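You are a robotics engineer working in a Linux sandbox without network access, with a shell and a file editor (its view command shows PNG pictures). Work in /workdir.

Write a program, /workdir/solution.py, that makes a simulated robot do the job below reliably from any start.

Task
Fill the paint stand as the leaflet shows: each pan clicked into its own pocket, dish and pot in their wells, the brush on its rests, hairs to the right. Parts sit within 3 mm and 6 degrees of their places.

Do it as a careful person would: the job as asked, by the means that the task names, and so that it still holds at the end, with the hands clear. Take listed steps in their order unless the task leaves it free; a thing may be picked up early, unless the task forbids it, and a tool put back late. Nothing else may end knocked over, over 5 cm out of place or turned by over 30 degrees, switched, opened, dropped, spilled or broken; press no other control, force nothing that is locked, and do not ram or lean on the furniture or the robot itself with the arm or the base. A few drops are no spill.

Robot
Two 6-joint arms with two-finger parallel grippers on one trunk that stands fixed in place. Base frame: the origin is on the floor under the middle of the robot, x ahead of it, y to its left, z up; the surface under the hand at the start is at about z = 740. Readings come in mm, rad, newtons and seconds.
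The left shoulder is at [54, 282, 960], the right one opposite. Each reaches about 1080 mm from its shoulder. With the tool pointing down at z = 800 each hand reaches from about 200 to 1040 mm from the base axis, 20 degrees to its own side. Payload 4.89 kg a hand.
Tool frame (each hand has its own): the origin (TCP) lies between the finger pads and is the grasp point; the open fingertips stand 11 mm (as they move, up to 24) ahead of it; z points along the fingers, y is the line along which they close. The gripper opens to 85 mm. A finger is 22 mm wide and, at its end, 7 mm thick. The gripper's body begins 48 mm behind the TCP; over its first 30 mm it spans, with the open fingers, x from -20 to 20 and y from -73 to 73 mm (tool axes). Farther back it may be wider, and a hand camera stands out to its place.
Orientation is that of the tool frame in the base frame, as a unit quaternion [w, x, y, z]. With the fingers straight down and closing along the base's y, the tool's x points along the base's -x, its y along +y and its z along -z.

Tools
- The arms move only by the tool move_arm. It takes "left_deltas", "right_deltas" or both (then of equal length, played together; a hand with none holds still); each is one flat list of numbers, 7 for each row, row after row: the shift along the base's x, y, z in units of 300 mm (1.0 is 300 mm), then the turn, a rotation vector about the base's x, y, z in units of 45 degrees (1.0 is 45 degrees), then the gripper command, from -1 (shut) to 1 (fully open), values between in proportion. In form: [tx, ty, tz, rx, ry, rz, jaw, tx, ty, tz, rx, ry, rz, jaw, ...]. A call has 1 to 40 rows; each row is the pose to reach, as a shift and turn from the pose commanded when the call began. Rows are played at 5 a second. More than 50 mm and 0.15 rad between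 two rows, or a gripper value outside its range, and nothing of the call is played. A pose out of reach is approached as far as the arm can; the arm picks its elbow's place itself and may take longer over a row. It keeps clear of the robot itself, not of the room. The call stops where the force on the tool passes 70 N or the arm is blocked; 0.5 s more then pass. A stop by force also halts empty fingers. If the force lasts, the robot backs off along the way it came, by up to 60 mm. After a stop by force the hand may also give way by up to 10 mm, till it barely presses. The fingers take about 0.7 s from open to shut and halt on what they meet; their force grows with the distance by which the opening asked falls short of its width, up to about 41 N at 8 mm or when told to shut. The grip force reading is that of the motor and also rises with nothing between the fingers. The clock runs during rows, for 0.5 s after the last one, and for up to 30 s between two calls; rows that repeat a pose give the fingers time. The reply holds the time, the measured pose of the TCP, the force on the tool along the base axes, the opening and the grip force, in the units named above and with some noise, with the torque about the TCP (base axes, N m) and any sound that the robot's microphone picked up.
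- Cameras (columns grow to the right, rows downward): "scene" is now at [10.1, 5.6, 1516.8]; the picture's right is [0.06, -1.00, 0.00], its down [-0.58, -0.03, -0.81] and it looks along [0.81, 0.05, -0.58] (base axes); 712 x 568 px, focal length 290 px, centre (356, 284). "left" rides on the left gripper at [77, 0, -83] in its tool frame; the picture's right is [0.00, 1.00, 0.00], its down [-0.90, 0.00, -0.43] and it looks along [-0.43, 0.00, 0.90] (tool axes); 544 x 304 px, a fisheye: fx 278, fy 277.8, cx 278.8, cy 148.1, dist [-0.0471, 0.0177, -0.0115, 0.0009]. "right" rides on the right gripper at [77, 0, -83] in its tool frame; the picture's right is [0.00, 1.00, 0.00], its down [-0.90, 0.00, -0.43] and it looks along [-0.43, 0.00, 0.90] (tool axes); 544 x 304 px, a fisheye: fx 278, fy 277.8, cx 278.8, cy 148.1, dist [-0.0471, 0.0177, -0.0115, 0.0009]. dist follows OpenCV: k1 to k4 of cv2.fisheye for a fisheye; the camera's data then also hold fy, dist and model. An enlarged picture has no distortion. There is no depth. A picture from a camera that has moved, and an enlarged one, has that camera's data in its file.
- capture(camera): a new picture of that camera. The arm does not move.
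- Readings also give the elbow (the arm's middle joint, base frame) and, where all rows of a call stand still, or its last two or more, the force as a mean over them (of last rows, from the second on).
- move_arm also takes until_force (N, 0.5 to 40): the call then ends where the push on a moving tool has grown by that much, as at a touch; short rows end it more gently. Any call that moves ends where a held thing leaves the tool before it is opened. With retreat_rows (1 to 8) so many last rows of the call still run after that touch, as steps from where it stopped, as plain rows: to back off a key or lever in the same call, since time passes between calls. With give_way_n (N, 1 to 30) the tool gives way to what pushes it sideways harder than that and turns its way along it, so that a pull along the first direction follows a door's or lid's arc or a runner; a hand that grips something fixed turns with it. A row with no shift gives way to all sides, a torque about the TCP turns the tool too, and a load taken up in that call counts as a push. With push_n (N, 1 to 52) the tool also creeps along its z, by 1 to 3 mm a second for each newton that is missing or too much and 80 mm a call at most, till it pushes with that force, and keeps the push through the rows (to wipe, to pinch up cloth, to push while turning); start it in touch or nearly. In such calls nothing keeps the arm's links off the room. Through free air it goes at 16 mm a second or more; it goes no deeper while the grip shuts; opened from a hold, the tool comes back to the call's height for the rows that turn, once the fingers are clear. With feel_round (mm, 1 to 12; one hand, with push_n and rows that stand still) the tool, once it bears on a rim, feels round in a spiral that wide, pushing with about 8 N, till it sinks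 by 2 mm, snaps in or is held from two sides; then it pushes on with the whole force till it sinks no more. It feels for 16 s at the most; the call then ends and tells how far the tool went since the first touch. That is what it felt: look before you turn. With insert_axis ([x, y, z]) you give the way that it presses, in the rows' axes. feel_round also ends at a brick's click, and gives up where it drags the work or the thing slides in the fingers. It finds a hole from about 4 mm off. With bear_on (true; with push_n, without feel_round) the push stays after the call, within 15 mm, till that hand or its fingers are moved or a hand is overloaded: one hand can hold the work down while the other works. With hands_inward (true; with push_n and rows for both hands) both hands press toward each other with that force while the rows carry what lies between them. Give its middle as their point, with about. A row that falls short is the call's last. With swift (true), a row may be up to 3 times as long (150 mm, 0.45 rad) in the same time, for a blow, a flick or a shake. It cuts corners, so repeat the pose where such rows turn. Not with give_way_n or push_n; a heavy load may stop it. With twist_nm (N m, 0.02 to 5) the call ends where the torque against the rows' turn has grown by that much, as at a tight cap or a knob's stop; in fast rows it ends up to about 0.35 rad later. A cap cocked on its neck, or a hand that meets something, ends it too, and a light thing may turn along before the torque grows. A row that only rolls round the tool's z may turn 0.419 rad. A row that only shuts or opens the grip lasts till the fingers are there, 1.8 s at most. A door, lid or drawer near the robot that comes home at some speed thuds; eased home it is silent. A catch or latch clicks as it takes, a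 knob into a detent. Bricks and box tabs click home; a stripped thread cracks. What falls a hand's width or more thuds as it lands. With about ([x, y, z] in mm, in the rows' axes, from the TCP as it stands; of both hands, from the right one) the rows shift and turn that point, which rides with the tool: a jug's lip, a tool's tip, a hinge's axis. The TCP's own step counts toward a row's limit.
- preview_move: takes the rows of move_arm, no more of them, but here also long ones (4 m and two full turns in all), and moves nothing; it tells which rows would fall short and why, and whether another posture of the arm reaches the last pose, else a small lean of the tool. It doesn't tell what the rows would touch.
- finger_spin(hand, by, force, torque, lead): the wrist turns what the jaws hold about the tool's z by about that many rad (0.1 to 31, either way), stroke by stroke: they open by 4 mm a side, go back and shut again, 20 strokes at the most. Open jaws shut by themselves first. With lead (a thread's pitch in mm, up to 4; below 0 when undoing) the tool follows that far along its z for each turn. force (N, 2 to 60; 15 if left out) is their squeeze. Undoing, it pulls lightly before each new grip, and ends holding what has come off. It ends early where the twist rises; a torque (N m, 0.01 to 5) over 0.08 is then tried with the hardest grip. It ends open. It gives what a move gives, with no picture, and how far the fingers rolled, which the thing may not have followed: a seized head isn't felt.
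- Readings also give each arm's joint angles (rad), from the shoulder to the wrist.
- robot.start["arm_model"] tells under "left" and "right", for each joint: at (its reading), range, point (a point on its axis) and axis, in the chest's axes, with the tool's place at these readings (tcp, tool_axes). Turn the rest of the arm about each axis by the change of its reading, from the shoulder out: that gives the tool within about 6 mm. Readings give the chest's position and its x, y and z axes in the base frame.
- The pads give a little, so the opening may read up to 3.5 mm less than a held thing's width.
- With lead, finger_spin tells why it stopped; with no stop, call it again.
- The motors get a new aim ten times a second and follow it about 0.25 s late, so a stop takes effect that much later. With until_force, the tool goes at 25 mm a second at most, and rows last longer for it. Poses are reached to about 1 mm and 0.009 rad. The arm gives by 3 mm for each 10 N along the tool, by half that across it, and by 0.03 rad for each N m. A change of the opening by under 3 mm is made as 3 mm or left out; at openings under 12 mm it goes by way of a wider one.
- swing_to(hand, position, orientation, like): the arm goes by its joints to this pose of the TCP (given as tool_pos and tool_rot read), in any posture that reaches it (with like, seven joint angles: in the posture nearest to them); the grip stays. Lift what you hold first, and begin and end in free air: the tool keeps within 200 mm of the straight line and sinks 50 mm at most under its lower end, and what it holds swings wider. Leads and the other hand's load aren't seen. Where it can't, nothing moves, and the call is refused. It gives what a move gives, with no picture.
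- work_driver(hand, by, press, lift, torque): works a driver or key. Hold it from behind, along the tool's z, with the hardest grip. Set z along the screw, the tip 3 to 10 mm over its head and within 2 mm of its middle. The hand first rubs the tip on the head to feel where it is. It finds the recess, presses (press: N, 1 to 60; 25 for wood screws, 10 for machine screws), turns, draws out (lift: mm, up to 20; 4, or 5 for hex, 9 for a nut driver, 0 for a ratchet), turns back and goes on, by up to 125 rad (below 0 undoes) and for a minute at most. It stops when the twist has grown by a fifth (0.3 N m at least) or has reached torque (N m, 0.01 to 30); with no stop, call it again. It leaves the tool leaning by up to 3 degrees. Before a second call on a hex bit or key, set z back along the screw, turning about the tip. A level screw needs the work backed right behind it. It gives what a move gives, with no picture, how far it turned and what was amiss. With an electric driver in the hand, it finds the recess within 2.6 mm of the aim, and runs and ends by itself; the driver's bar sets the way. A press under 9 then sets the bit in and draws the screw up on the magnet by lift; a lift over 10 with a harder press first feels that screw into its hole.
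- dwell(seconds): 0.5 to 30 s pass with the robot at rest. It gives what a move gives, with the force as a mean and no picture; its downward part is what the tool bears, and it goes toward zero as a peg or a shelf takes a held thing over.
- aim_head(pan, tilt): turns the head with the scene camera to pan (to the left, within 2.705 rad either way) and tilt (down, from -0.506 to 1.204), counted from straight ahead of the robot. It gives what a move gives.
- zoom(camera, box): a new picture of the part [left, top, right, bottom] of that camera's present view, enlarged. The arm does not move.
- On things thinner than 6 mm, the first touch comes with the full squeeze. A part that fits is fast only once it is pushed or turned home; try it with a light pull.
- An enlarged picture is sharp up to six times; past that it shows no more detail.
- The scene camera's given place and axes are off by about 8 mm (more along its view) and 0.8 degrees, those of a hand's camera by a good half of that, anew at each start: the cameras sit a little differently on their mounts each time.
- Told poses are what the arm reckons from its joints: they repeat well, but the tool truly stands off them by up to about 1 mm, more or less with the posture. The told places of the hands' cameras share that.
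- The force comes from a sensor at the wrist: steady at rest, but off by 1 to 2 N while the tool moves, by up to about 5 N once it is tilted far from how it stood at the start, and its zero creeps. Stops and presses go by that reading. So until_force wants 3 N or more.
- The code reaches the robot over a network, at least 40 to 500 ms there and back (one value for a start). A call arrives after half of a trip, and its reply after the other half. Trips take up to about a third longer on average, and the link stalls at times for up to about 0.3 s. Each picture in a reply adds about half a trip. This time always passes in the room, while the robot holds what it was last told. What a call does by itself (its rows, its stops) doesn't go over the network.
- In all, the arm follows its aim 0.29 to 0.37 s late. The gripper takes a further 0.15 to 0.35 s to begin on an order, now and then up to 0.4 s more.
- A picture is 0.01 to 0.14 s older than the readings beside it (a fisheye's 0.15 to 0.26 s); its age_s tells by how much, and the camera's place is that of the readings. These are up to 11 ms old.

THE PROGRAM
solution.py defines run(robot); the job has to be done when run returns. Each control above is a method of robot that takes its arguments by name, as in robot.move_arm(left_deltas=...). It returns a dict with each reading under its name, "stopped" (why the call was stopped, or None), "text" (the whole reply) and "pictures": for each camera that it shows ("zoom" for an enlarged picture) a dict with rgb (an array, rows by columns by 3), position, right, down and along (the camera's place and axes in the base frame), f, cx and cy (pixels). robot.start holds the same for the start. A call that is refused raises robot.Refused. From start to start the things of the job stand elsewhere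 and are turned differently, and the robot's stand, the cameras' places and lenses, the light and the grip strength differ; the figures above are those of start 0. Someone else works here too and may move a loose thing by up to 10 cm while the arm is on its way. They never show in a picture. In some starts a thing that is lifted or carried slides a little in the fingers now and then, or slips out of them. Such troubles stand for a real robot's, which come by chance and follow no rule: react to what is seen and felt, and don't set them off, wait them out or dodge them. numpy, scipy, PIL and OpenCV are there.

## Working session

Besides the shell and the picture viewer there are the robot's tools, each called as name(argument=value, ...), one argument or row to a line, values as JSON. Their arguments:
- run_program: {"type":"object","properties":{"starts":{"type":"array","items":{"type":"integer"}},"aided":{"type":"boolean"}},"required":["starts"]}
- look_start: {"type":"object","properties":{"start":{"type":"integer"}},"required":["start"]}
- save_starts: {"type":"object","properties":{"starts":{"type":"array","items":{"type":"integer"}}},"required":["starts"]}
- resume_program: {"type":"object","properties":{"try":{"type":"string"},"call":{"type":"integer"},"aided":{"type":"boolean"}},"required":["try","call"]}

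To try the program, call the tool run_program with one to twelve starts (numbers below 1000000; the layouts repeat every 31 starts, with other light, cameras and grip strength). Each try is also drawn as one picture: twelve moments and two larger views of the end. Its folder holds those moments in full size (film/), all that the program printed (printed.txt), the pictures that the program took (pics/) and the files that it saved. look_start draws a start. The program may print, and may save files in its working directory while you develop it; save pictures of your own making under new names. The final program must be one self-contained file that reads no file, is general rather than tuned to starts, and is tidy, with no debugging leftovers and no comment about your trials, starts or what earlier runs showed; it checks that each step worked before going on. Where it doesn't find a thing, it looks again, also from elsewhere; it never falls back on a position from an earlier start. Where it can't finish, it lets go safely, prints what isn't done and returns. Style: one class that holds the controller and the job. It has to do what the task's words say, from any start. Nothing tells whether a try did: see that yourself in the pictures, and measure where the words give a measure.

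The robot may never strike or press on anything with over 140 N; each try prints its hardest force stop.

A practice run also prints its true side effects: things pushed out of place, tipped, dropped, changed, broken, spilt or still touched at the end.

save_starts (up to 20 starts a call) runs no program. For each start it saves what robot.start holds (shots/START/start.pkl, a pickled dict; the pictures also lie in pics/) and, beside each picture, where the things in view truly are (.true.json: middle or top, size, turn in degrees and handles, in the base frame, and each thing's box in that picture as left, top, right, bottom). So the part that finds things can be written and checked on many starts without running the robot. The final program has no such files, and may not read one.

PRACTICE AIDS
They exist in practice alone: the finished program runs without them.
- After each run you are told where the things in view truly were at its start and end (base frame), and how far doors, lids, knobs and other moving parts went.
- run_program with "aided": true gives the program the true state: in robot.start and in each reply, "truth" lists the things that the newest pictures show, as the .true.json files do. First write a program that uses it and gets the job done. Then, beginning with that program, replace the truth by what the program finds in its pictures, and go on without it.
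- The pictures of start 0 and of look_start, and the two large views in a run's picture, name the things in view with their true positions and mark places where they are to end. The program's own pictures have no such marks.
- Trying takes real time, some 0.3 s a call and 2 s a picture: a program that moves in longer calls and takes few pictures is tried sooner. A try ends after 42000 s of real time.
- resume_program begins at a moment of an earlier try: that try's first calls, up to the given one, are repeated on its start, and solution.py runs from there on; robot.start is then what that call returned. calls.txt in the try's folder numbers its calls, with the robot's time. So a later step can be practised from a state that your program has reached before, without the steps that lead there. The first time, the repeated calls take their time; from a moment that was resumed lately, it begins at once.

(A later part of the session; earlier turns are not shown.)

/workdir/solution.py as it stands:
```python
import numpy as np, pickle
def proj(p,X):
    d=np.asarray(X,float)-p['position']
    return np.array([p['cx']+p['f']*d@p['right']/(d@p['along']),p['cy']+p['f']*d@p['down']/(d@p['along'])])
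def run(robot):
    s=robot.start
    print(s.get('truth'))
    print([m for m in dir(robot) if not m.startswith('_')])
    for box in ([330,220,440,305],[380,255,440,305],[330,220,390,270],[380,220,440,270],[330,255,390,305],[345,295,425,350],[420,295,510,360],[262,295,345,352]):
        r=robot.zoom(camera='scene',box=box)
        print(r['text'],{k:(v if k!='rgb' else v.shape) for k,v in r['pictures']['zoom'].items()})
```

```bash
cd /workdir; ls -R runs/003_start0; cat runs/003_start0/calls.txt; head -c 3000 runs/003_start0/printed.txt
```

```text
runs/003_start0:
calls.txt
film
film.png
pics
printed.txt
solution.py

runs/003_start0/film:
00_0s.png
01_0s.png
02_0s.png
03_0s.png
04_0s.png
05_0s.png
06_1s.png
07_1s.png
08_1s.png
09_1s.png
10_1s.png
11_1s.png

runs/003_start0/pics:
000_left.json
000_left.png
000_right.json
000_right.png
000_scene.json
000_scene.png
001_zoom.json
001_zoom.png
002_zoom.json
002_zoom.png
003_zoom.json
003_zoom.png
004_zoom.json
004_zoom.png
005_zoom.json
005_zoom.png
006_zoom.json
006_zoom.png
007_zoom.json
007_zoom.png
008_zoom.json
008_zoom.png
1 0.1 s zoom
2 0.2 s zoom
3 0.2 s zoom
4 0.3 s zoom
5 0.4 s zoom
6 0.5 s zoom
7 0.6 s zoom
8 0.7 s zoom
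[{'name': 'wooden paint stand', 'centre': [852.0, -36.0, 754.0], 'size': [250.0, 144.0, 29.0], 'yaw': -86.0, 'tilt': 0, 'foot_top_z': [740.0, 769.0]}, {'name': 'enamel mixing dish', 'centre': [879.0, -280.0, 753.0], 'size': [54.0, 80.0, 18.0], 'yaw': -90.0, 'tilt': 0, 'foot_top_z': [744.0, 762.0]}, {'name': 'enamel water pot', 'centre': [877.0, -380.0, 770.0], 'size': [46.0, 46.0, 52.0], 'yaw': -94.0, 'tilt': 0, 'foot_top_z': [744.0, 796.0]}, {'name': 'red mop brush', 'centre': [766.0, -323.0, 759.0], 'size': [173.0, 10.0, 10.0], 'yaw': -94.0, 'tilt': 0, 'foot_top_z': [754.0, 764.0]}, {'name': 'yellow paint pan', 'centre': [830.0, 185.0, 750.0], 'size': [19.0, 30.0, 13.0], 'yaw': -135.0, 'tilt': 0, 'foot_top_z': [744.0, 757.0]}, {'name': 'orange paint pan', 'centre': [806.0, 351.0, 750.0], 'size': [19.0, 30.0, 13.0], 'yaw': 96.0, 'tilt': 0, 'foot_top_z': [744.0, 757.0]}, {'name': 'red paint pan', 'centre': [911.0, 255.0, 750.0], 'size': [19.0, 30.0, 13.0], 'yaw': -97.0, 'tilt': 0, 'foot_top_z': [744.0, 757.0]}, {'name': 'pink paint pan', 'centre': [755.0, 218.0, 750.0], 'size': [19.0, 30.0, 13.0], 'yaw': 23.0, 'tilt': 0, 'foot_top_z': [744.0, 757.0]}, {'name': 'green paint pan', 'centre': [830.0, 292.0, 750.0], 'size': [19.0, 30.0, 13.0], 'yaw': 100.0, 'tilt': 0, 'foot_top_z': [744.0, 757.0]}, {'name': 'blue paint pan', 'centre': [908.0, 186.0, 750.0], 'size': [19.0, 30.0, 13.0], 'yaw': 120.0, 'tilt': 0, 'foot_top_z': [744.0, 757.0]}, {'name': 'purple paint pan', 'centre': [781.0, 278.0, 750.0], 'size': [19.0, 30.0, 13.0], 'yaw': -106.0, 'tilt': 0, 'foot_top_z': [744.0, 757.0]}, {'name': 'brown paint pan', 'centre': [921.0, 313.0, 750.0], 'size': [19.0, 30.0, 13.0], 'yaw': -105.0, 'tilt': 0, 'foot_top_z': [744.0, 757.0]}, {'name': 'paint pan tray', 'centre': [846.0, 267.0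, 746.0], 'size': [210.0, 230.0, 13.0], 'yaw': -100.0, 'tilt': 0, 'foot_top_z': [740.0, 753.0]}, {'name': 'yellow t-shirt', 'centre': [829.0, 562.0, 778.0], 'corners': [[787.0, 656.0, 752.0], [725.0, 575.0, 757.0], [855.0, 453.0, 752.0], [941.0, 575.0, 746.0]], 'top_z': 866.0, 'own_corners': [[772.0, 566.0, 745.0], [810.0, 560.0, 745.0], [854.0, 466.0, 745.0], [782.0, 641.0, 745.0]], 'lies_open': 0.2, 'neck': [924.0, 555.0, 745.0]}, {'name': 'plywood shirt bin', 'centre': [830.0, 555.0, 765.0], 'size': [236.0, 250.0, 50.0], 'yaw': -90.0, 'tilt': 0, 'foot_top_z': [740.0, 790.0]}]
['Refused', 'start']
6.47 times; it has an f, cx and cy of its own {'position': array([  10.1,    5.6, 1516.8]), 'right': array([ 0.0588, -0.9983,  0.    ]), 'down': array([-0.5815, -0.0343, -0.8128]), 'along': array([ 0.8114,  0.0478, -0.5825]), 'f': 1877.2, 'cx': 168.3, 'cy': 423.2, 'age_s': 0.047, 'rgb': (568, 712, 3)}
11.36 times; it has an f, cx and cy of its own {'position': array([  10.1,    5.6, 1516.8]), 'right': array([ 0.0588, -0.9983,  0.    ]), 'down': array([-0.5815, -0.0343, -0.8128]), 'along': array([ 0.8114,  0.0478, -0.5825]), 'f': 3294.6, 'cx': -257.4, 'cy': 329.4, 'age_s': 0.047, 'rgb'
```

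View /workdir/runs/003_start0/film.png

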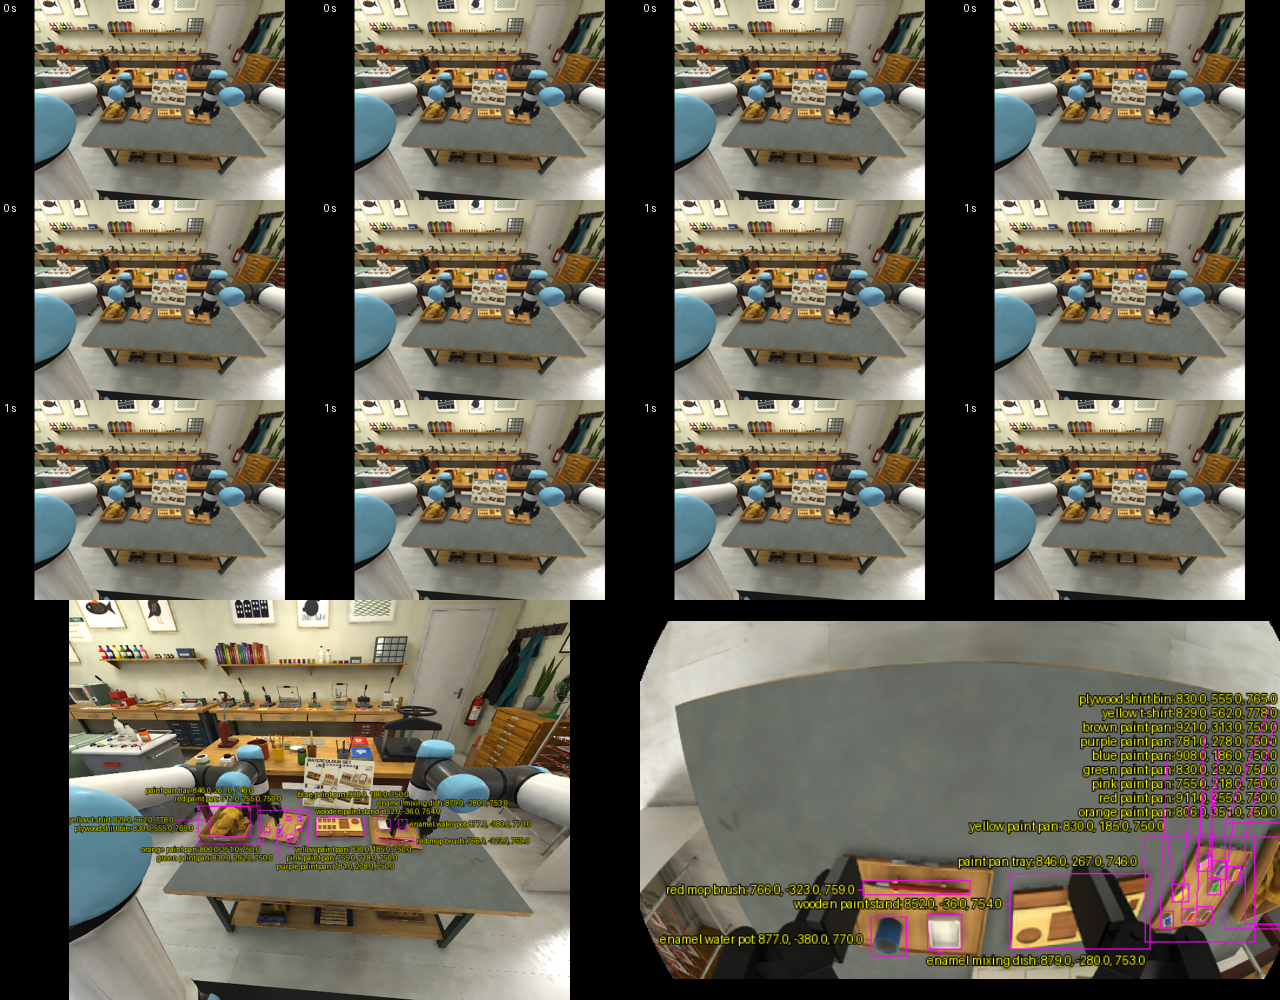

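```bash
cd /workdir; cat > dev/mont.py <<'E'
import sys,cv2,numpy as np
# usage: mont.py out cols scale files...
out,cols,sc=sys.argv[1],int(sys.argv[2]),float(sys.argv[3])
ims=[]
for f in sys.argv[4:]:
    im=cv2.imread(f); im=cv2.resize(im,None,fx=sc,fy=sc,interpolation=cv2.INTER_AREA if sc<1 else cv2.INTER_CUBIC)
    cv2.putText(im,'/'.join(f.replace('pics/','').split('/')[-2:]),(2,12),0,0.4,(0,255,255),1); ims.append(im)
h=max(i.shape[0] for i in ims);w=max(i.shape[1] for i in ims)
rows=(len(ims)+cols-1)//cols
o=np.zeros((rows*h,cols*w,3),np.uint8)
for k,i in enumerate(ims): o[k//cols*h:k//cols*h+i.shape[0],k%cols*w:k%cols*w+i.shape[1]]=i
cv2.imwrite(out,o)
E
P=runs/003_start0/pics; python3 dev/mont.py dev/a.png 2 1 $P/003_zoom.png $P/004_zoom.png $P/005_zoom.png $P/002_zoom.png;  python3 dev/mont.py dev/b.png 2 1 $P/001_zoom.png $P/006_zoom.png $P/007_zoom.png $P/008_zoom.png
```

```text
(no output)
```

View /workdir/dev/a.png

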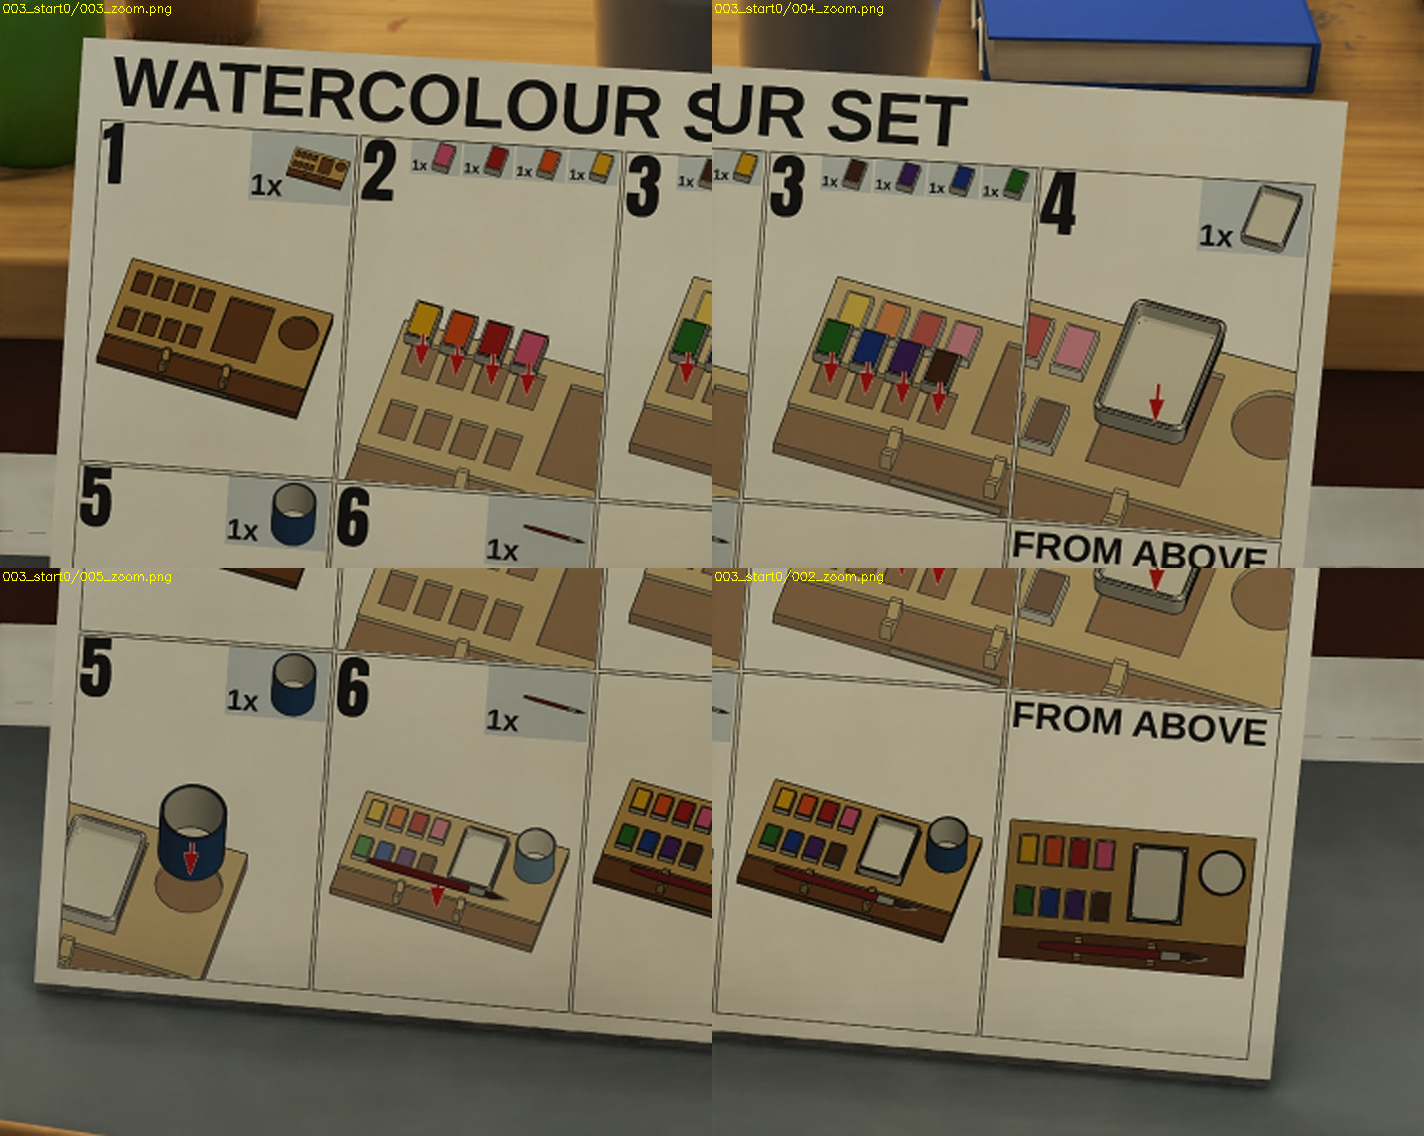

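View /workdir/dev/b.png

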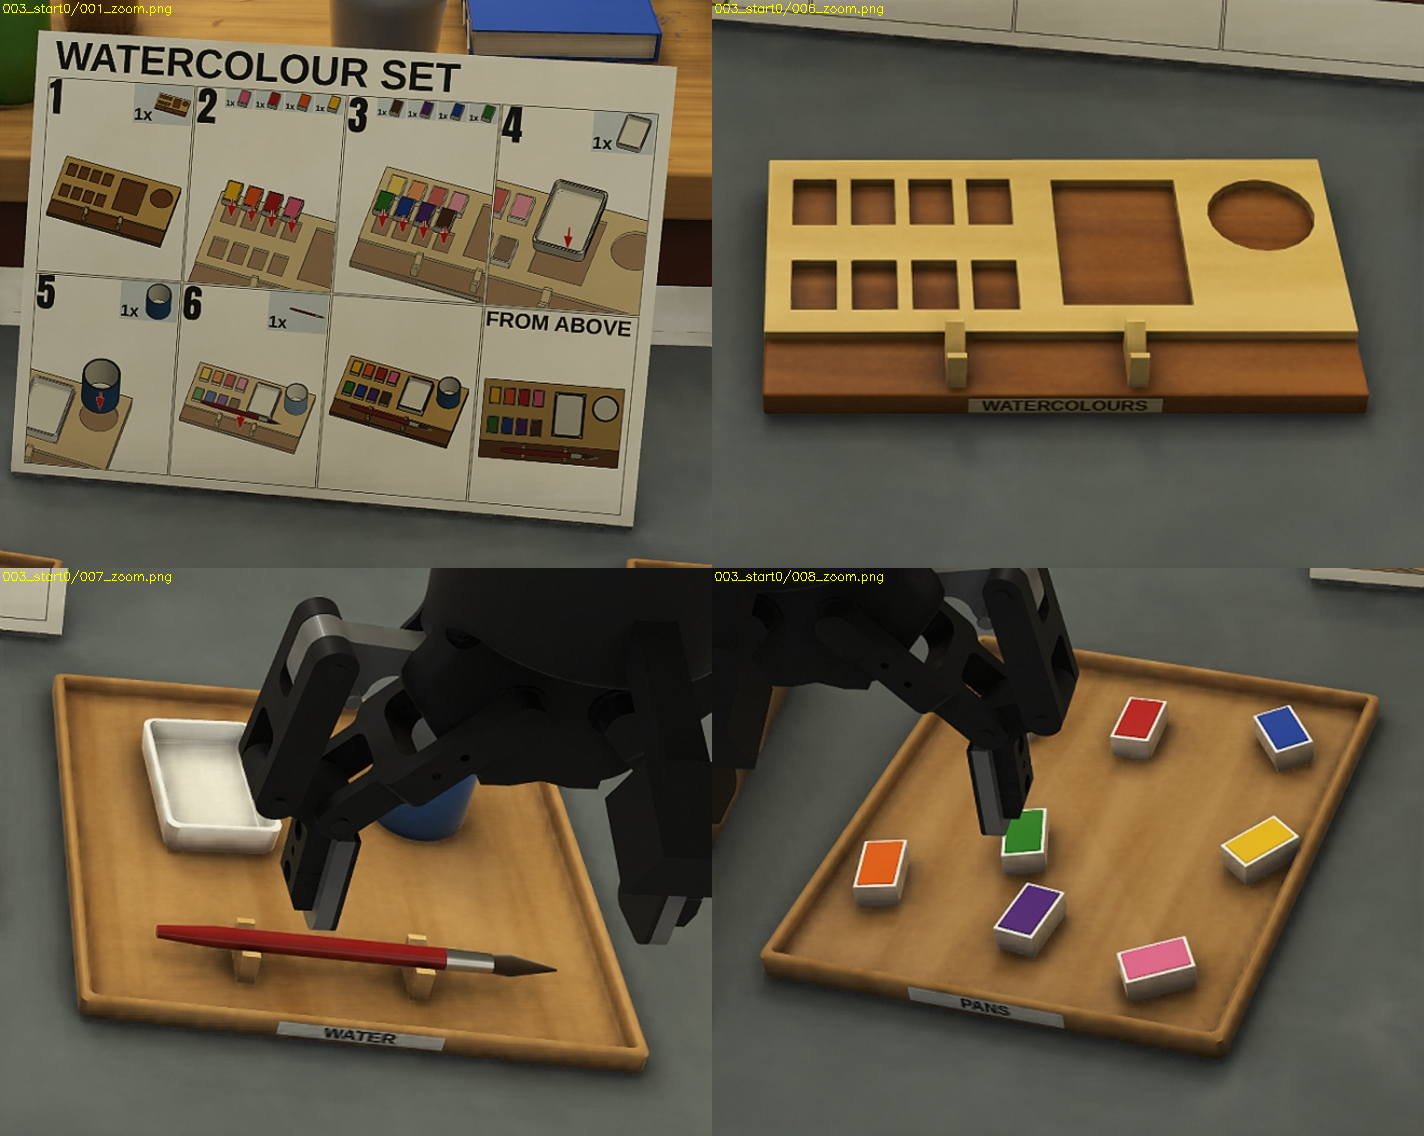

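```bash
cd /workdir; cat > dev/tr.py <<'E'
import pickle,json,glob,numpy as np
def truth(s):
    th={}
    for f in glob.glob(f'/workdir/shots/{s%31}/pics/*.true.json'):
        for t in json.load(open(f))['things']: th[t['name']]=t
    return th
def rot(a): return np.array([[np.cos(a),-np.sin(a)],[np.sin(a),np.cos(a)]])
E
cat > dev/reach.py <<'E'
from tr import *
L=np.array([60,420.]);Rr=np.array([60,-420.])
for s in range(31):
    th=truth(s); st=th['wooden paint stand']; c=np.array(st['centre'][:2]); R=rot(np.radians(st['yaw']))
    pk=[c+R@[x,y] for x in(-104,-26) for y in(45,-5)]
    pans=[t for n,t in th.items() if n.endswith('paint pan')]
    P=np.array([p['centre'][:2] for p in pans])
    D=np.linalg.norm(P[:,None]-P,axis=2)+np.eye(8)*999
    rim=''
    if 'paint pan tray' in th:
        t=th['paint pan tray'];Rt=rot(np.radians(t['yaw']));m=[]
        for p in pans:
            Rp=rot(np.radians(p['yaw']))
            q=np.array([Rt.T@(np.array(p['centre'][:2])+Rp@[a,b]-t['centre'][:2]) for a in(-11,11) for b in(-26,26)])
            m.append(min(105-abs(q[:,0]).max(),115-abs(q[:,1]).max()))
        rim=np.sort(np.round(m))[:3]
    print(s,'pock L',round(max(np.linalg.norm(p-L) for p in pk)),'dishwell R',round(np.linalg.norm(c+R@[30,20]-Rr)),'potwell R',round(np.linalg.norm(c+R@[95,38]-Rr)),'pans',np.sort(np.linalg.norm(P-L,axis=1).round())[-3:],'mind',D.min().round(),'finger-to-outer-rim',rim, {p['tilt'] for p in pans})
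E
cd dev; python3 reach.py
```

```text
0 pock L 938 dishwell R 888 potwell R 886 pans [867. 868. 880.] mind 51.0 finger-to-outer-rim [-2. 11. 11.] {0}
1 pock L 875 dishwell R 932 potwell R 993 pans [860. 870. 915.] mind 53.0 finger-to-outer-rim  {0}
2 pock L 978 dishwell R 918 potwell R 853 pans [866. 870. 931.] mind 43.0 finger-to-outer-rim [ 7. 17. 21.] {0}
3 pock L 943 dishwell R 885 potwell R 883 pans [825. 866. 886.] mind 47.0 finger-to-outer-rim  {0}
4 pock L 894 dishwell R 970 potwell R 1037 pans [877. 889. 893.] mind 48.0 finger-to-outer-rim [-5.  6. 10.] {0}
5 pock L 1095 dishwell R 922 potwell R 856 pans [898. 906. 908.] mind 54.0 finger-to-outer-rim [-6.  8. 22.] {0}
6 pock L 988 dishwell R 827 potwell R 768 pans [875. 875. 887.] mind 59.0 finger-to-outer-rim [-3. -0.  4.] {0}
7 pock L 1045 dishwell R 833 potwell R 789 pans [903. 925. 942.] mind 39.0 finger-to-outer-rim  {0}
8 pock L 1036 dishwell R 963 potwell R 898 pans [885. 912. 917.] mind 51.0 finger-to-outer-rim [ 6. 10. 22.] {0}
9 pock L 1057 dishwell R 843 potwell R 776 pans [881. 887. 900.] mind 45.0 finger-to-outer-rim [0. 5. 9.] {0}
10 pock L 827 dishwell R 909 potwell R 977 pans [843. 864. 887.] mind 41.0 finger-to-outer-rim [ 6.  6. 22.] {0}
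11 pock L 945 dishwell R 814 potwell R 777 pans [877. 884. 911.] mind 41.0 finger-to-outer-rim [-2. -0.  3.] {0}
12 pock L 885 dishwell R 879 potwell R 873 pans [852. 859. 862.] mind 51.0 finger-to-outer-rim [-5.  1. 19.] {0}
13 pock L 1121 dishwell R 879 potwell R 812 pans [909. 911. 940.] mind 46.0 finger-to-outer-rim [-6.  9. 22.] {0}
14 pock L 918 dishwell R 883 potwell R 878 pans [832. 860. 892.] mind 42.0 finger-to-outer-rim [-1. 22. 23.] {0}
15 pock L 866 dishwell R 1005 potwell R 1068 pans [867. 870. 876.] mind 58.0 finger-to-outer-rim [-3.  4. 22.] {0}
16 pock L 925 dishwell R 879 potwell R 874 pans [860. 868. 902.] mind 43.0 finger-to-outer-rim [ 1.  3. 14.] {0}
17 pock L 1021 dishwell R 774 potwell R 707 pans [883. 888. 908.] mind 40.0 finger-to-outer-rim [-2. 11. 16.] {0}
18 pock L 822 dishwell R 900 potwell R 967 pans [842. 866. 872.] mind 56.0 finger-to-outer-rim [-2.  2.  4.] {0}
19 pock L 991 dishwell R 887 potwell R 821 pans [878. 878. 882.] mind 58.0 finger-to-outer-rim [ 1.  7. 22.] {0}
20 pock L 883 dishwell R 895 potwell R 962 pans [857. 867. 892.] mind 50.0 finger-to-outer-rim [14. 16. 17.] {0}
21 pock L 959 dishwell R 814 potwell R 749 pans [826. 862. 872.] mind 54.0 finger-to-outer-rim [ 2.  3. 15.] {0}
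22 pock L 1022 dishwell R 929 potwell R 869 pans [876. 918. 940.] mind 53.0 finger-to-outer-rim [-1.  2. 11.] {0}
23 pock L 929 dishwell R 860 potwell R 895 pans [822. 872. 891.] mind 44.0 finger-to-outer-rim [-6.  5.  8.] {0}
24 pock L 985 dishwell R 889 potwell R 828 pans [839. 855. 858.] mind 45.0 finger-to-outer-rim [ 7. 21. 22.] {0}
25 pock L 928 dishwell R 882 potwell R 874 pans [860. 884. 894.] mind 41.0 finger-to-outer-rim [ 6.  6. 15.] {0}
26 pock L 860 dishwell R 973 potwell R 1034 pans [849. 850. 864.] mind 49.0 finger-to-outer-rim [-4. -1. 13.] {0}
27 pock L 960 dishwell R 948 potwell R 967 pans [866. 877. 908.] mind 58.0 finger-to-outer-rim [-5.  0. 13.] {0}
28 pock L 972 dishwell R 867 potwell R 832 pans [861. 866. 872.] mind 58.0 finger-to-outer-rim [-6.  4. 12.] {0}
29 pock L 856 dishwell R 991 potwell R 1051 pans [854. 864. 876.] mind 50.0 finger-to-outer-rim [-5. -3.  1.] {0}
30 pock L 887 dishwell R 975 potwell R 1039 pans [850. 866. 871.] mind 49.0 finger-to-outer-rim [-5.  5. 11.] {0}
```

```bash
cd /workdir; cat > dev/base.py <<'E'
import numpy as np, pickle, time
from scipy.spatial.transform import Rotation as Rot
def q2R(q): return Rot.from_quat([q[1],q[2],q[3],q[0]]).as_matrix()
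DOWN=np.diag([-1.,1,-1])
def Rz(a): return Rot.from_euler('z',a,degrees=True).as_matrix()
def Ry(a): return Rot.from_euler('y',a,degrees=True).as_matrix()
def Rx(a): return Rot.from_euler('x',a,degrees=True).as_matrix()
def proj(p,X):
    d=np.asarray(X,float)-p['position']
    x,y,z=d@p['right'],d@p['down'],d@p['along']
    if 'dist' in p:
        r=np.hypot(x,y);t=np.arctan2(r,z);k=p['dist'];td=t*(1+k[0]*t**2+k[1]*t**4+k[2]*t**6+k[3]*t**8)
        return np.stack([p['cx']+p['f']*td*x/r,p['cy']+p['fy']*td*y/r],-1)
    return np.stack([p['cx']+p['f']*x/z,p['cy']+p['f']*y/z],-1)
class B:
    def __init__(s,robot):
        s.r=robot; s.last=robot.start; s.jaw={h:min(1,robot.start[h+'_grip_width']/42.5-1) for h in('left','right')}; s.log=[]
    def pose(s,h): return np.array(s.last[h+'_tool_pos']),q2R(s.last[h+'_tool_rot'])
    def go(s,h,p=None,R=None,w=None,step=40,hold=1,say=True,**kw):
        p0,R0=s.pose(h)
        d=np.zeros(3) if p is None else np.array(p,float)-p0
        rv=np.zeros(3) if R is None else Rot.from_matrix(R@R0.T).as_rotvec()
        if w is not None: s.jaw[h]=min(1,w/42.5-1)
        n=int(max(1,np.ceil(np.linalg.norm(d)/step),np.ceil(np.linalg.norm(rv)/.13)))
        rows=[]
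        for k in list(range(1,n+1))+[n]*hold: rows+=[*(d*k/n/300),*(rv*k/n/(np.pi/4)),s.jaw[h]]
        t=time.time()
        r=s.r.move_arm(**{h+'_deltas':[float(x) for x in rows]},**kw); s.last=r
        if say: print(h,'t',r['t'],'aim',None if p is None else np.round(p,1),'at',r[h+'_tool_pos'],'F',r[h+'_contact_force'],'w',r[h+'_grip_width'],r[h+'_grip_force'],r['stopped'],list(r['pictures']),round(time.time()-t,1),{k:v for k,v in r.items() if k not in s.r.start})
        return r
    def zoom(s,cam,box,tag=''):
        t=time.time()
        r=s.r.zoom(camera=cam,box=[int(round(x)) for x in box]); p=dict(r['pictures']['zoom']); p['tag']=tag;p['cam']=cam
        if cam!='scene': p['tool']=s.pose(cam)
        s.log.append(p); print('zoom',tag,round(time.time()-t,1),p['rgb'].shape,p['f'],p['cx'],p['cy'],p['along'],list(r)); return p
    def cap(s,cam,tag=''):
        r=s.r.capture(camera=cam); p=dict(r['pictures'][cam]); p['tag']=tag;p['cam']=cam
        if cam!='scene': p['tool']=s.pose(cam)
        s.log.append(p); return p
    def save(s): pickle.dump(s.log,open('log.pkl','wb'))
E
cat dev/base.py > solution.py; cat >> solution.py <<'E'
def run(robot):
    b=B(robot)
    b.go('right',[550,-400,1000])
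    r=b.go('left',[800,-30,900],Ry(0)@DOWN,w=85)
    print(r['text'])
    b.cap('left'); b.zoom('left',[0,0,544,304]); b.zoom('left',[140,70,410,220]); b.zoom('left',[300,70,500,180])
    r=b.go('left',[845,-30,860],DOWN,w=40,hold=4)
    b.cap('left'); b.zoom('left',[0,0,544,304])
    r=b.go('left',[830,-30,860],Rz(90)@DOWN,w=0,hold=4)
    b.cap('left'); b.zoom('left',[0,0,544,304])
    print(robot.preview_move(left_deltas=[0.3,0,0,0,0,0,-1]))
    p=b.cap('scene'); c=proj(p,b.pose('left')[0]); b.zoom('scene',[c[0]-40,c[1]-40,c[0]+40,c[1]+24])
    b.save()
E
```

```text
(no output)
```

run_program(
  starts=[0],
)

```text
start 0: the program ran to its end; ended at 11 s after 15 calls; force stops 0; side effects: none; picture: runs/004_start0/film.png
truly, at the start (base frame, mm): wooden paint stand middle [852.0, -36.0, 754.0], turned -86.0 degrees; enamel mixing dish middle [879.0, -280.0, 753.0], turned -90.0 degrees; enamel water pot middle [877.0, -380.0, 770.0], turned -94.0 degrees; red mop brush middle [766.0, -323.0, 759.0], turned -94.0 degrees; yellow paint pan middle [830.0, 185.0, 750.0], turned -135.0 degrees; orange paint pan middle [806.0, 351.0, 750.0], turned 96.0 degrees; red paint pan middle [911.0, 255.0, 750.0], turned -97.0 degrees; pink paint pan middle [755.0, 218.0, 750.0], turned 23.0 degrees; green paint pan middle [830.0, 292.0, 750.0], turned 100.0 degrees; blue paint pan middle [908.0, 186.0, 750.0], turned 120.0 degrees; purple paint pan middle [781.0, 278.0, 750.0], turned -106.0 degrees; brown paint pan middle [921.0, 313.0, 750.0], turned -105.0 degrees; paint pan tray middle [846.0, 267.0, 746.0], turned -100.0 degrees; yellow t-shirt middle [829.0, 562.0, 778.0], its own corners (two of the hem, then the upper outer ends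) [[772.0, 566.0, 745.0], [810.0, 560.0, 745.0], [854.0, 466.0, 745.0], [782.0, 641.0, 745.0]], the middle of its top edge [924.0, 555.0, 745.0], 20% lying open; plywood shirt bin middle [830.0, 555.0, 765.0], turned -90.0 degrees
truly, at the end (base frame, mm): wooden paint stand middle [852.0, -36.0, 754.0], turned -86.0 degrees; enamel mixing dish middle [879.0, -280.0, 753.0], turned -90.0 degrees; enamel water pot middle [877.0, -380.0, 770.0], turned -94.0 degrees; red mop brush middle [766.0, -323.0, 759.0], turned -94.0 degrees; yellow paint pan middle [830.0, 185.0, 750.0], turned -135.0 degrees; orange paint pan middle [806.0, 351.0, 750.0], turned 96.0 degrees; red paint pan middle [911.0, 255.0, 750.0], turned -97.0 degrees; pink paint pan middle [755.0, 218.0, 750.0], turned 23.0 degrees; green paint pan middle [830.0, 292.0, 750.0], turned 100.0 degrees; blue paint pan middle [908.0, 186.0, 750.0], turned 120.0 degrees; purple paint pan middle [781.0, 278.0, 750.0], turned -106.0 degrees; brown paint pan middle [921.0, 313.0, 750.0], turned -105.0 degrees; watercolour set leaflet middle [1120.0, -25.0, 873.0], turned -95.0 degrees; paint pan tray middle [846.0, 267.0, 746.0], turned -100.0 degrees; water pot tray middle [841.0, -327.0, 750.0], turned -94.0 degrees
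5, 1.66, 1.569, 0.389]
left_elbow: [395.1, 274.1, 1177.3]
right_tool_pos: [549.8, -400.2, 1000.1]
right_tool_rot: [0.001, 0.001, 1.0, 0.001]
right_contact_force: [0.2, 0.0, 0.0]
right_moment: [0.01, 0.04, 0.0]
right_grip_width: 85.3
right_grip_force: 0.1
right_joint angles: [-0.237, 0.014, 0.0, 1.93, 1.944, 1.569, -0.236]
right_elbow: [68.0, -415.1, 1385.0]
left joints allow a turn about the tool's z of: [3.316, -2.618]
chest position: [0.1, -0.3, 959.9]
chest axes: [[1.0, -0.0001, 0.0], [0.0001, 1.0, 0.0], [0.0, 0.0, 1.0]]
head pan, tilt: [0.059, 0.621]
zoom  0.6 (544, 544, 3) 126.9 271.8 271.8 [ 4.283e-01 -9.000e-04 -9.036e-01] ['stopped', 'text', '0.46 times; it has an f, cx and cy of its own', 'pictures']
zoom  0.6 (544, 544, 3) 491.3 281.1 278.5 [ 0.4284 -0.0011 -0.9036] ['stopped', 'text', '1.77 times; it has an f, cx and cy of its own', 'pictures']
zoom  0.5 (544, 544, 3) 522.3 -40.2 334.6 [ 0.4285 -0.0012 -0.9036] ['stopped', 'text', '1.88 times; it has an f, cx and cy of its own', 'pictures']
left t 6.9 aim [845 -30 860] at [845.5, -29.5, 860.5] F [-0.8, 0.2, -0.1] w 40.3 0.0 None [] 1.2 {'left_mean force': [-0.33, 0.34, -0.2], 'right_mean force': [0.29, 0.23, -0.16], "left joints allow a turn about the tool's z of": [3.316, -2.618]}
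zoom  0.6 (544, 544, 3) 126.9 271.8 271.8 [ 4.295e-01 -7.000e-04 -9.030e-01] ['stopped', 'text', '0.46 times; it has an f, cx and cy of its own', 'pictures']
left t 11.1 aim [830 -30 860] at [829.5, -30.1, 859.9] F [0.5, 0.4, 0.2] w 0.0 29.1 None [] 3.7 {'left_mean force': [0.41, 0.3, 0.11], 'right_mean force': [0.28, 0.27, -0.1], "left joints allow a turn about the tool's z of": [4.887, -1.047]}
zoom  0.6 (544, 544, 3) 126.9 271.8 271.8 [ 0.0019  0.4305 -0.9026] ['stopped', 'text', '0.46 times; it has an f, cx and cy of its own', 'pictures']
{'stopped': None, 'text': 'left hand would fall short: row 1 (row 1: joint 3 at its end (1 is at the shoulder); short by 63.0 mm and 0.0 rad; no clear posture reaches the last pose from here; it does with the tool turned by [-0.367, -0.367, 0.0] rad about the base axes)', 'left hand would fall short': 'row 1 (row 1: joint 3 at its end (1 is at the shoulder); short by 63.0 mm and 0.0 rad; no clear posture reaches the last pose from here; it does with the tool turned by [-0.367, -0.367, 0.0] rad about the base axes)', 'pictures': {}}
zoom  0.6 (568, 712, 3) 2573.9 151.9 213.0 [ 0.8114  0.0478 -0.5825] ['stopped', 'text', '8.88 times; it has an f, cx and cy of its own', 'pictures']
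```

```bash
cd /workdir; head -12 runs/004_start0/printed.txt | cut -c1-250; P=runs/004_start0/pics; ls $P/*.png | tr '\n' ' '; python3 dev/mont.py dev/a.png 3 0.85 $(ls $P/*.png | tail -n +4)
```

```text
right t 1.9 aim [ 550 -400 1000] at [549.9, -400.4, 999.9] F [0.6, 0.3, -0.4] w 85.3 0.0 None [] 1.2 {"right joints allow a turn about the tool's z of": [3.142, -2.793]}
left t 4.7 aim [800 -30 900] at [799.8, -30.2, 899.3] F [-0.4, 0.3, 0.1] w 85.3 0.0 None [] 1.8 {"left joints allow a turn about the tool's z of": [3.316, -2.618]}
t: 4.7
left_tool_pos: [799.8, -30.2, 899.3]
left_tool_rot: [-0.001, 0.001, 1.0, 0.0]
left_contact_force: [-0.4, 0.3, 0.1]
left_moment: [-0.04, -0.05, 0.0]
left_grip_width: 85.3
left_grip_force: 0.0
left_joint angles: [0.391, 1.035, 0.0, 0.625, 1.66, 1.569, 0.389]
left_elbow: [395.1, 274.1, 1177.3]
right_tool_pos: [549.8, -400.2, 1000.1]
runs/004_start0/pics/000_left.png runs/004_start0/pics/000_right.png runs/004_start0/pics/000_scene.png runs/004_start0/pics/003_left.png runs/004_start0/pics/004_zoom.png runs/004_start0/pics/005_zoom.png runs/004_start0/pics/006_zoom.png runs/004_start0/pics/009_left.png runs/004_start0/pics/010_zoom.png runs/004_start0/pics/012_left.png runs/004_start0/pics/013_zoom.png runs/004_start0/pics/015_scene.png runs/004_start0/pics/016_zoom.png 
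```

View /workdir/dev/a.png

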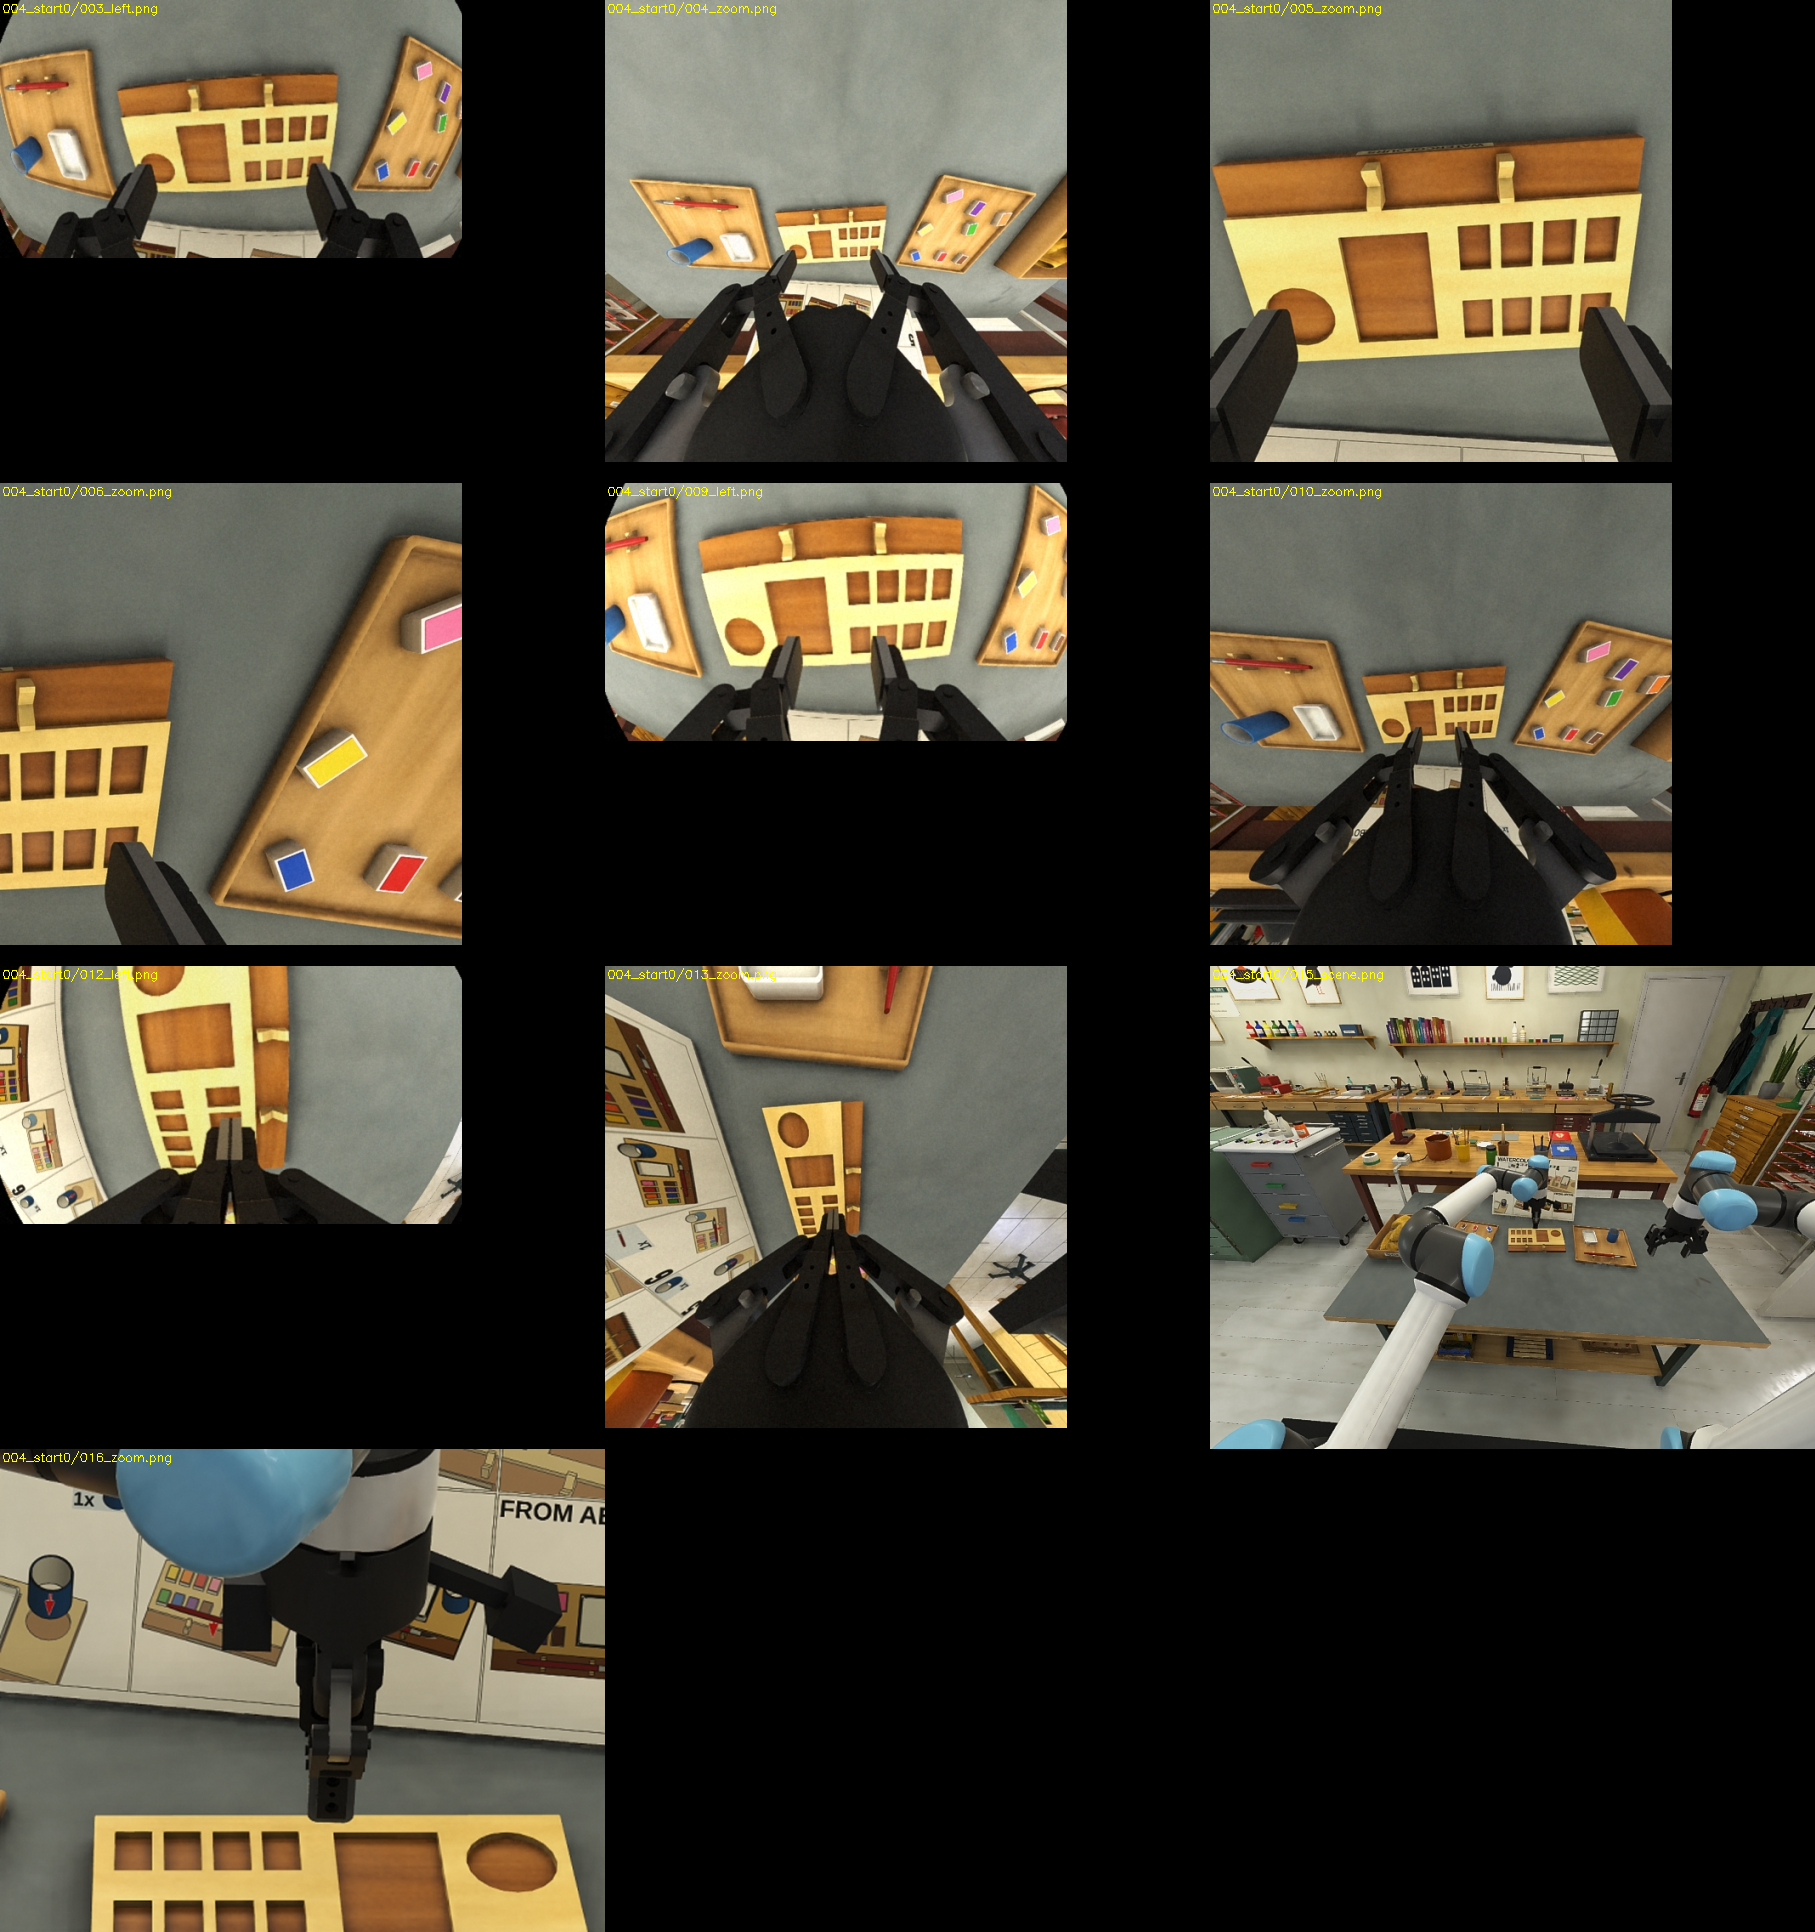

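```bash
cd /workdir; sed -i 's/,list(r\[.pictures.\]),round(time.time()-t,1),{k:v for k,v in r.items() if k not in s.r.start})/,{k:v for k,v in r.items() if k not in s.r.start and "allow" not in k and ("mean" not in k or h in k)})/; s/; print(.zoom.,tag.*); return p/; return p/' dev/base.py; cat dev/base.py > solution.py; cat >> solution.py <<'E'
def run(robot):
    b=B(robot)
    st=[t for t in robot.start['truth'] if 'stand' in t['name']][0]
    c=np.array(st['centre']);c[2]=0;S=Rz(st['yaw'])
    W=lambda x,y,z:c+S@[x,y,z]
    b.go('right',[550,-400,1000])
    b.go('left',[780,0,930],DOWN,w=85)
    def shots(tag):
        p=b.cap('left',tag)
        for X,r in (([0,0,757],150),([-65,20,757],70),([60,20,757],70),([0,-52,760],60)):
            u=proj(p,W(*X)); k=r*278/np.linalg.norm(W(*X)-p['position'])*.85
            box=[max(0,u[0]-k),max(0,u[1]-k),min(544,u[0]+k),min(304,u[1]+k)]
            if box[2]-box[0]>30 and box[3]-box[1]>30: b.zoom('left',box,tag)
    for yaw,z in ((0,900),(80,930),(160,900),(90,960),(-10,870),(-90,930)):
        R=Rz(yaw)@DOWN
        b.go('left',W(-10,-5,z)+R[:,0]*(5 if yaw==160 else 25),R,hold=3); shots(f'{yaw}')
    R=S@Rz(90)@DOWN
    def touch(X,w):
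        b.go('left',[X[0],X[1],815],R,w=w,hold=4,say=False); b.go('left',[X[0],X[1],X[2]+34],R,say=False)
        r=b.go('left',[X[0],X[1],X[2]+5],R,step=1.5,until_force=4); print(r['text'][:200].split('left_tool_rot')[0]); r=robot.dwell(seconds=.5); print(r['left_tool_pos'],r['left_mean force']); b.last=r
    for X,w in ((W(0,-130,740),0),(W(0,-130,740),40),(W(0,-130,740),68),(W(95,-10,757),0),(W(31,20,752),30)):
        touch(X,w)
        if w!=30: b.go('left',[X[0],X[1],815],R,say=False)
    p,_=b.pose('left')
    b.go('left',p+[0,0,1],R)
    b.go('left',w=46,hold=6); b.zoom('left',[180,100,380,260],'key')
    p,_=b.pose('left')
    b.go('left',p+[-250,0,0],R,step=12); b.zoom('left',[180,100,380,260],'key')
    print([t for t in b.last.get('truth',[]) if 'stand' in t['name']])
    b.go('left',None,Rz(45)@R); b.zoom('left',[180,100,380,260],'key')
    b.go('left',w=30,hold=5)
    b.go('left',b.pose('left')[0]+[0,0,100]); b.zoom('left',[120,20,430,290],'key')
    b.save()
E
```

```text
(no output)
```

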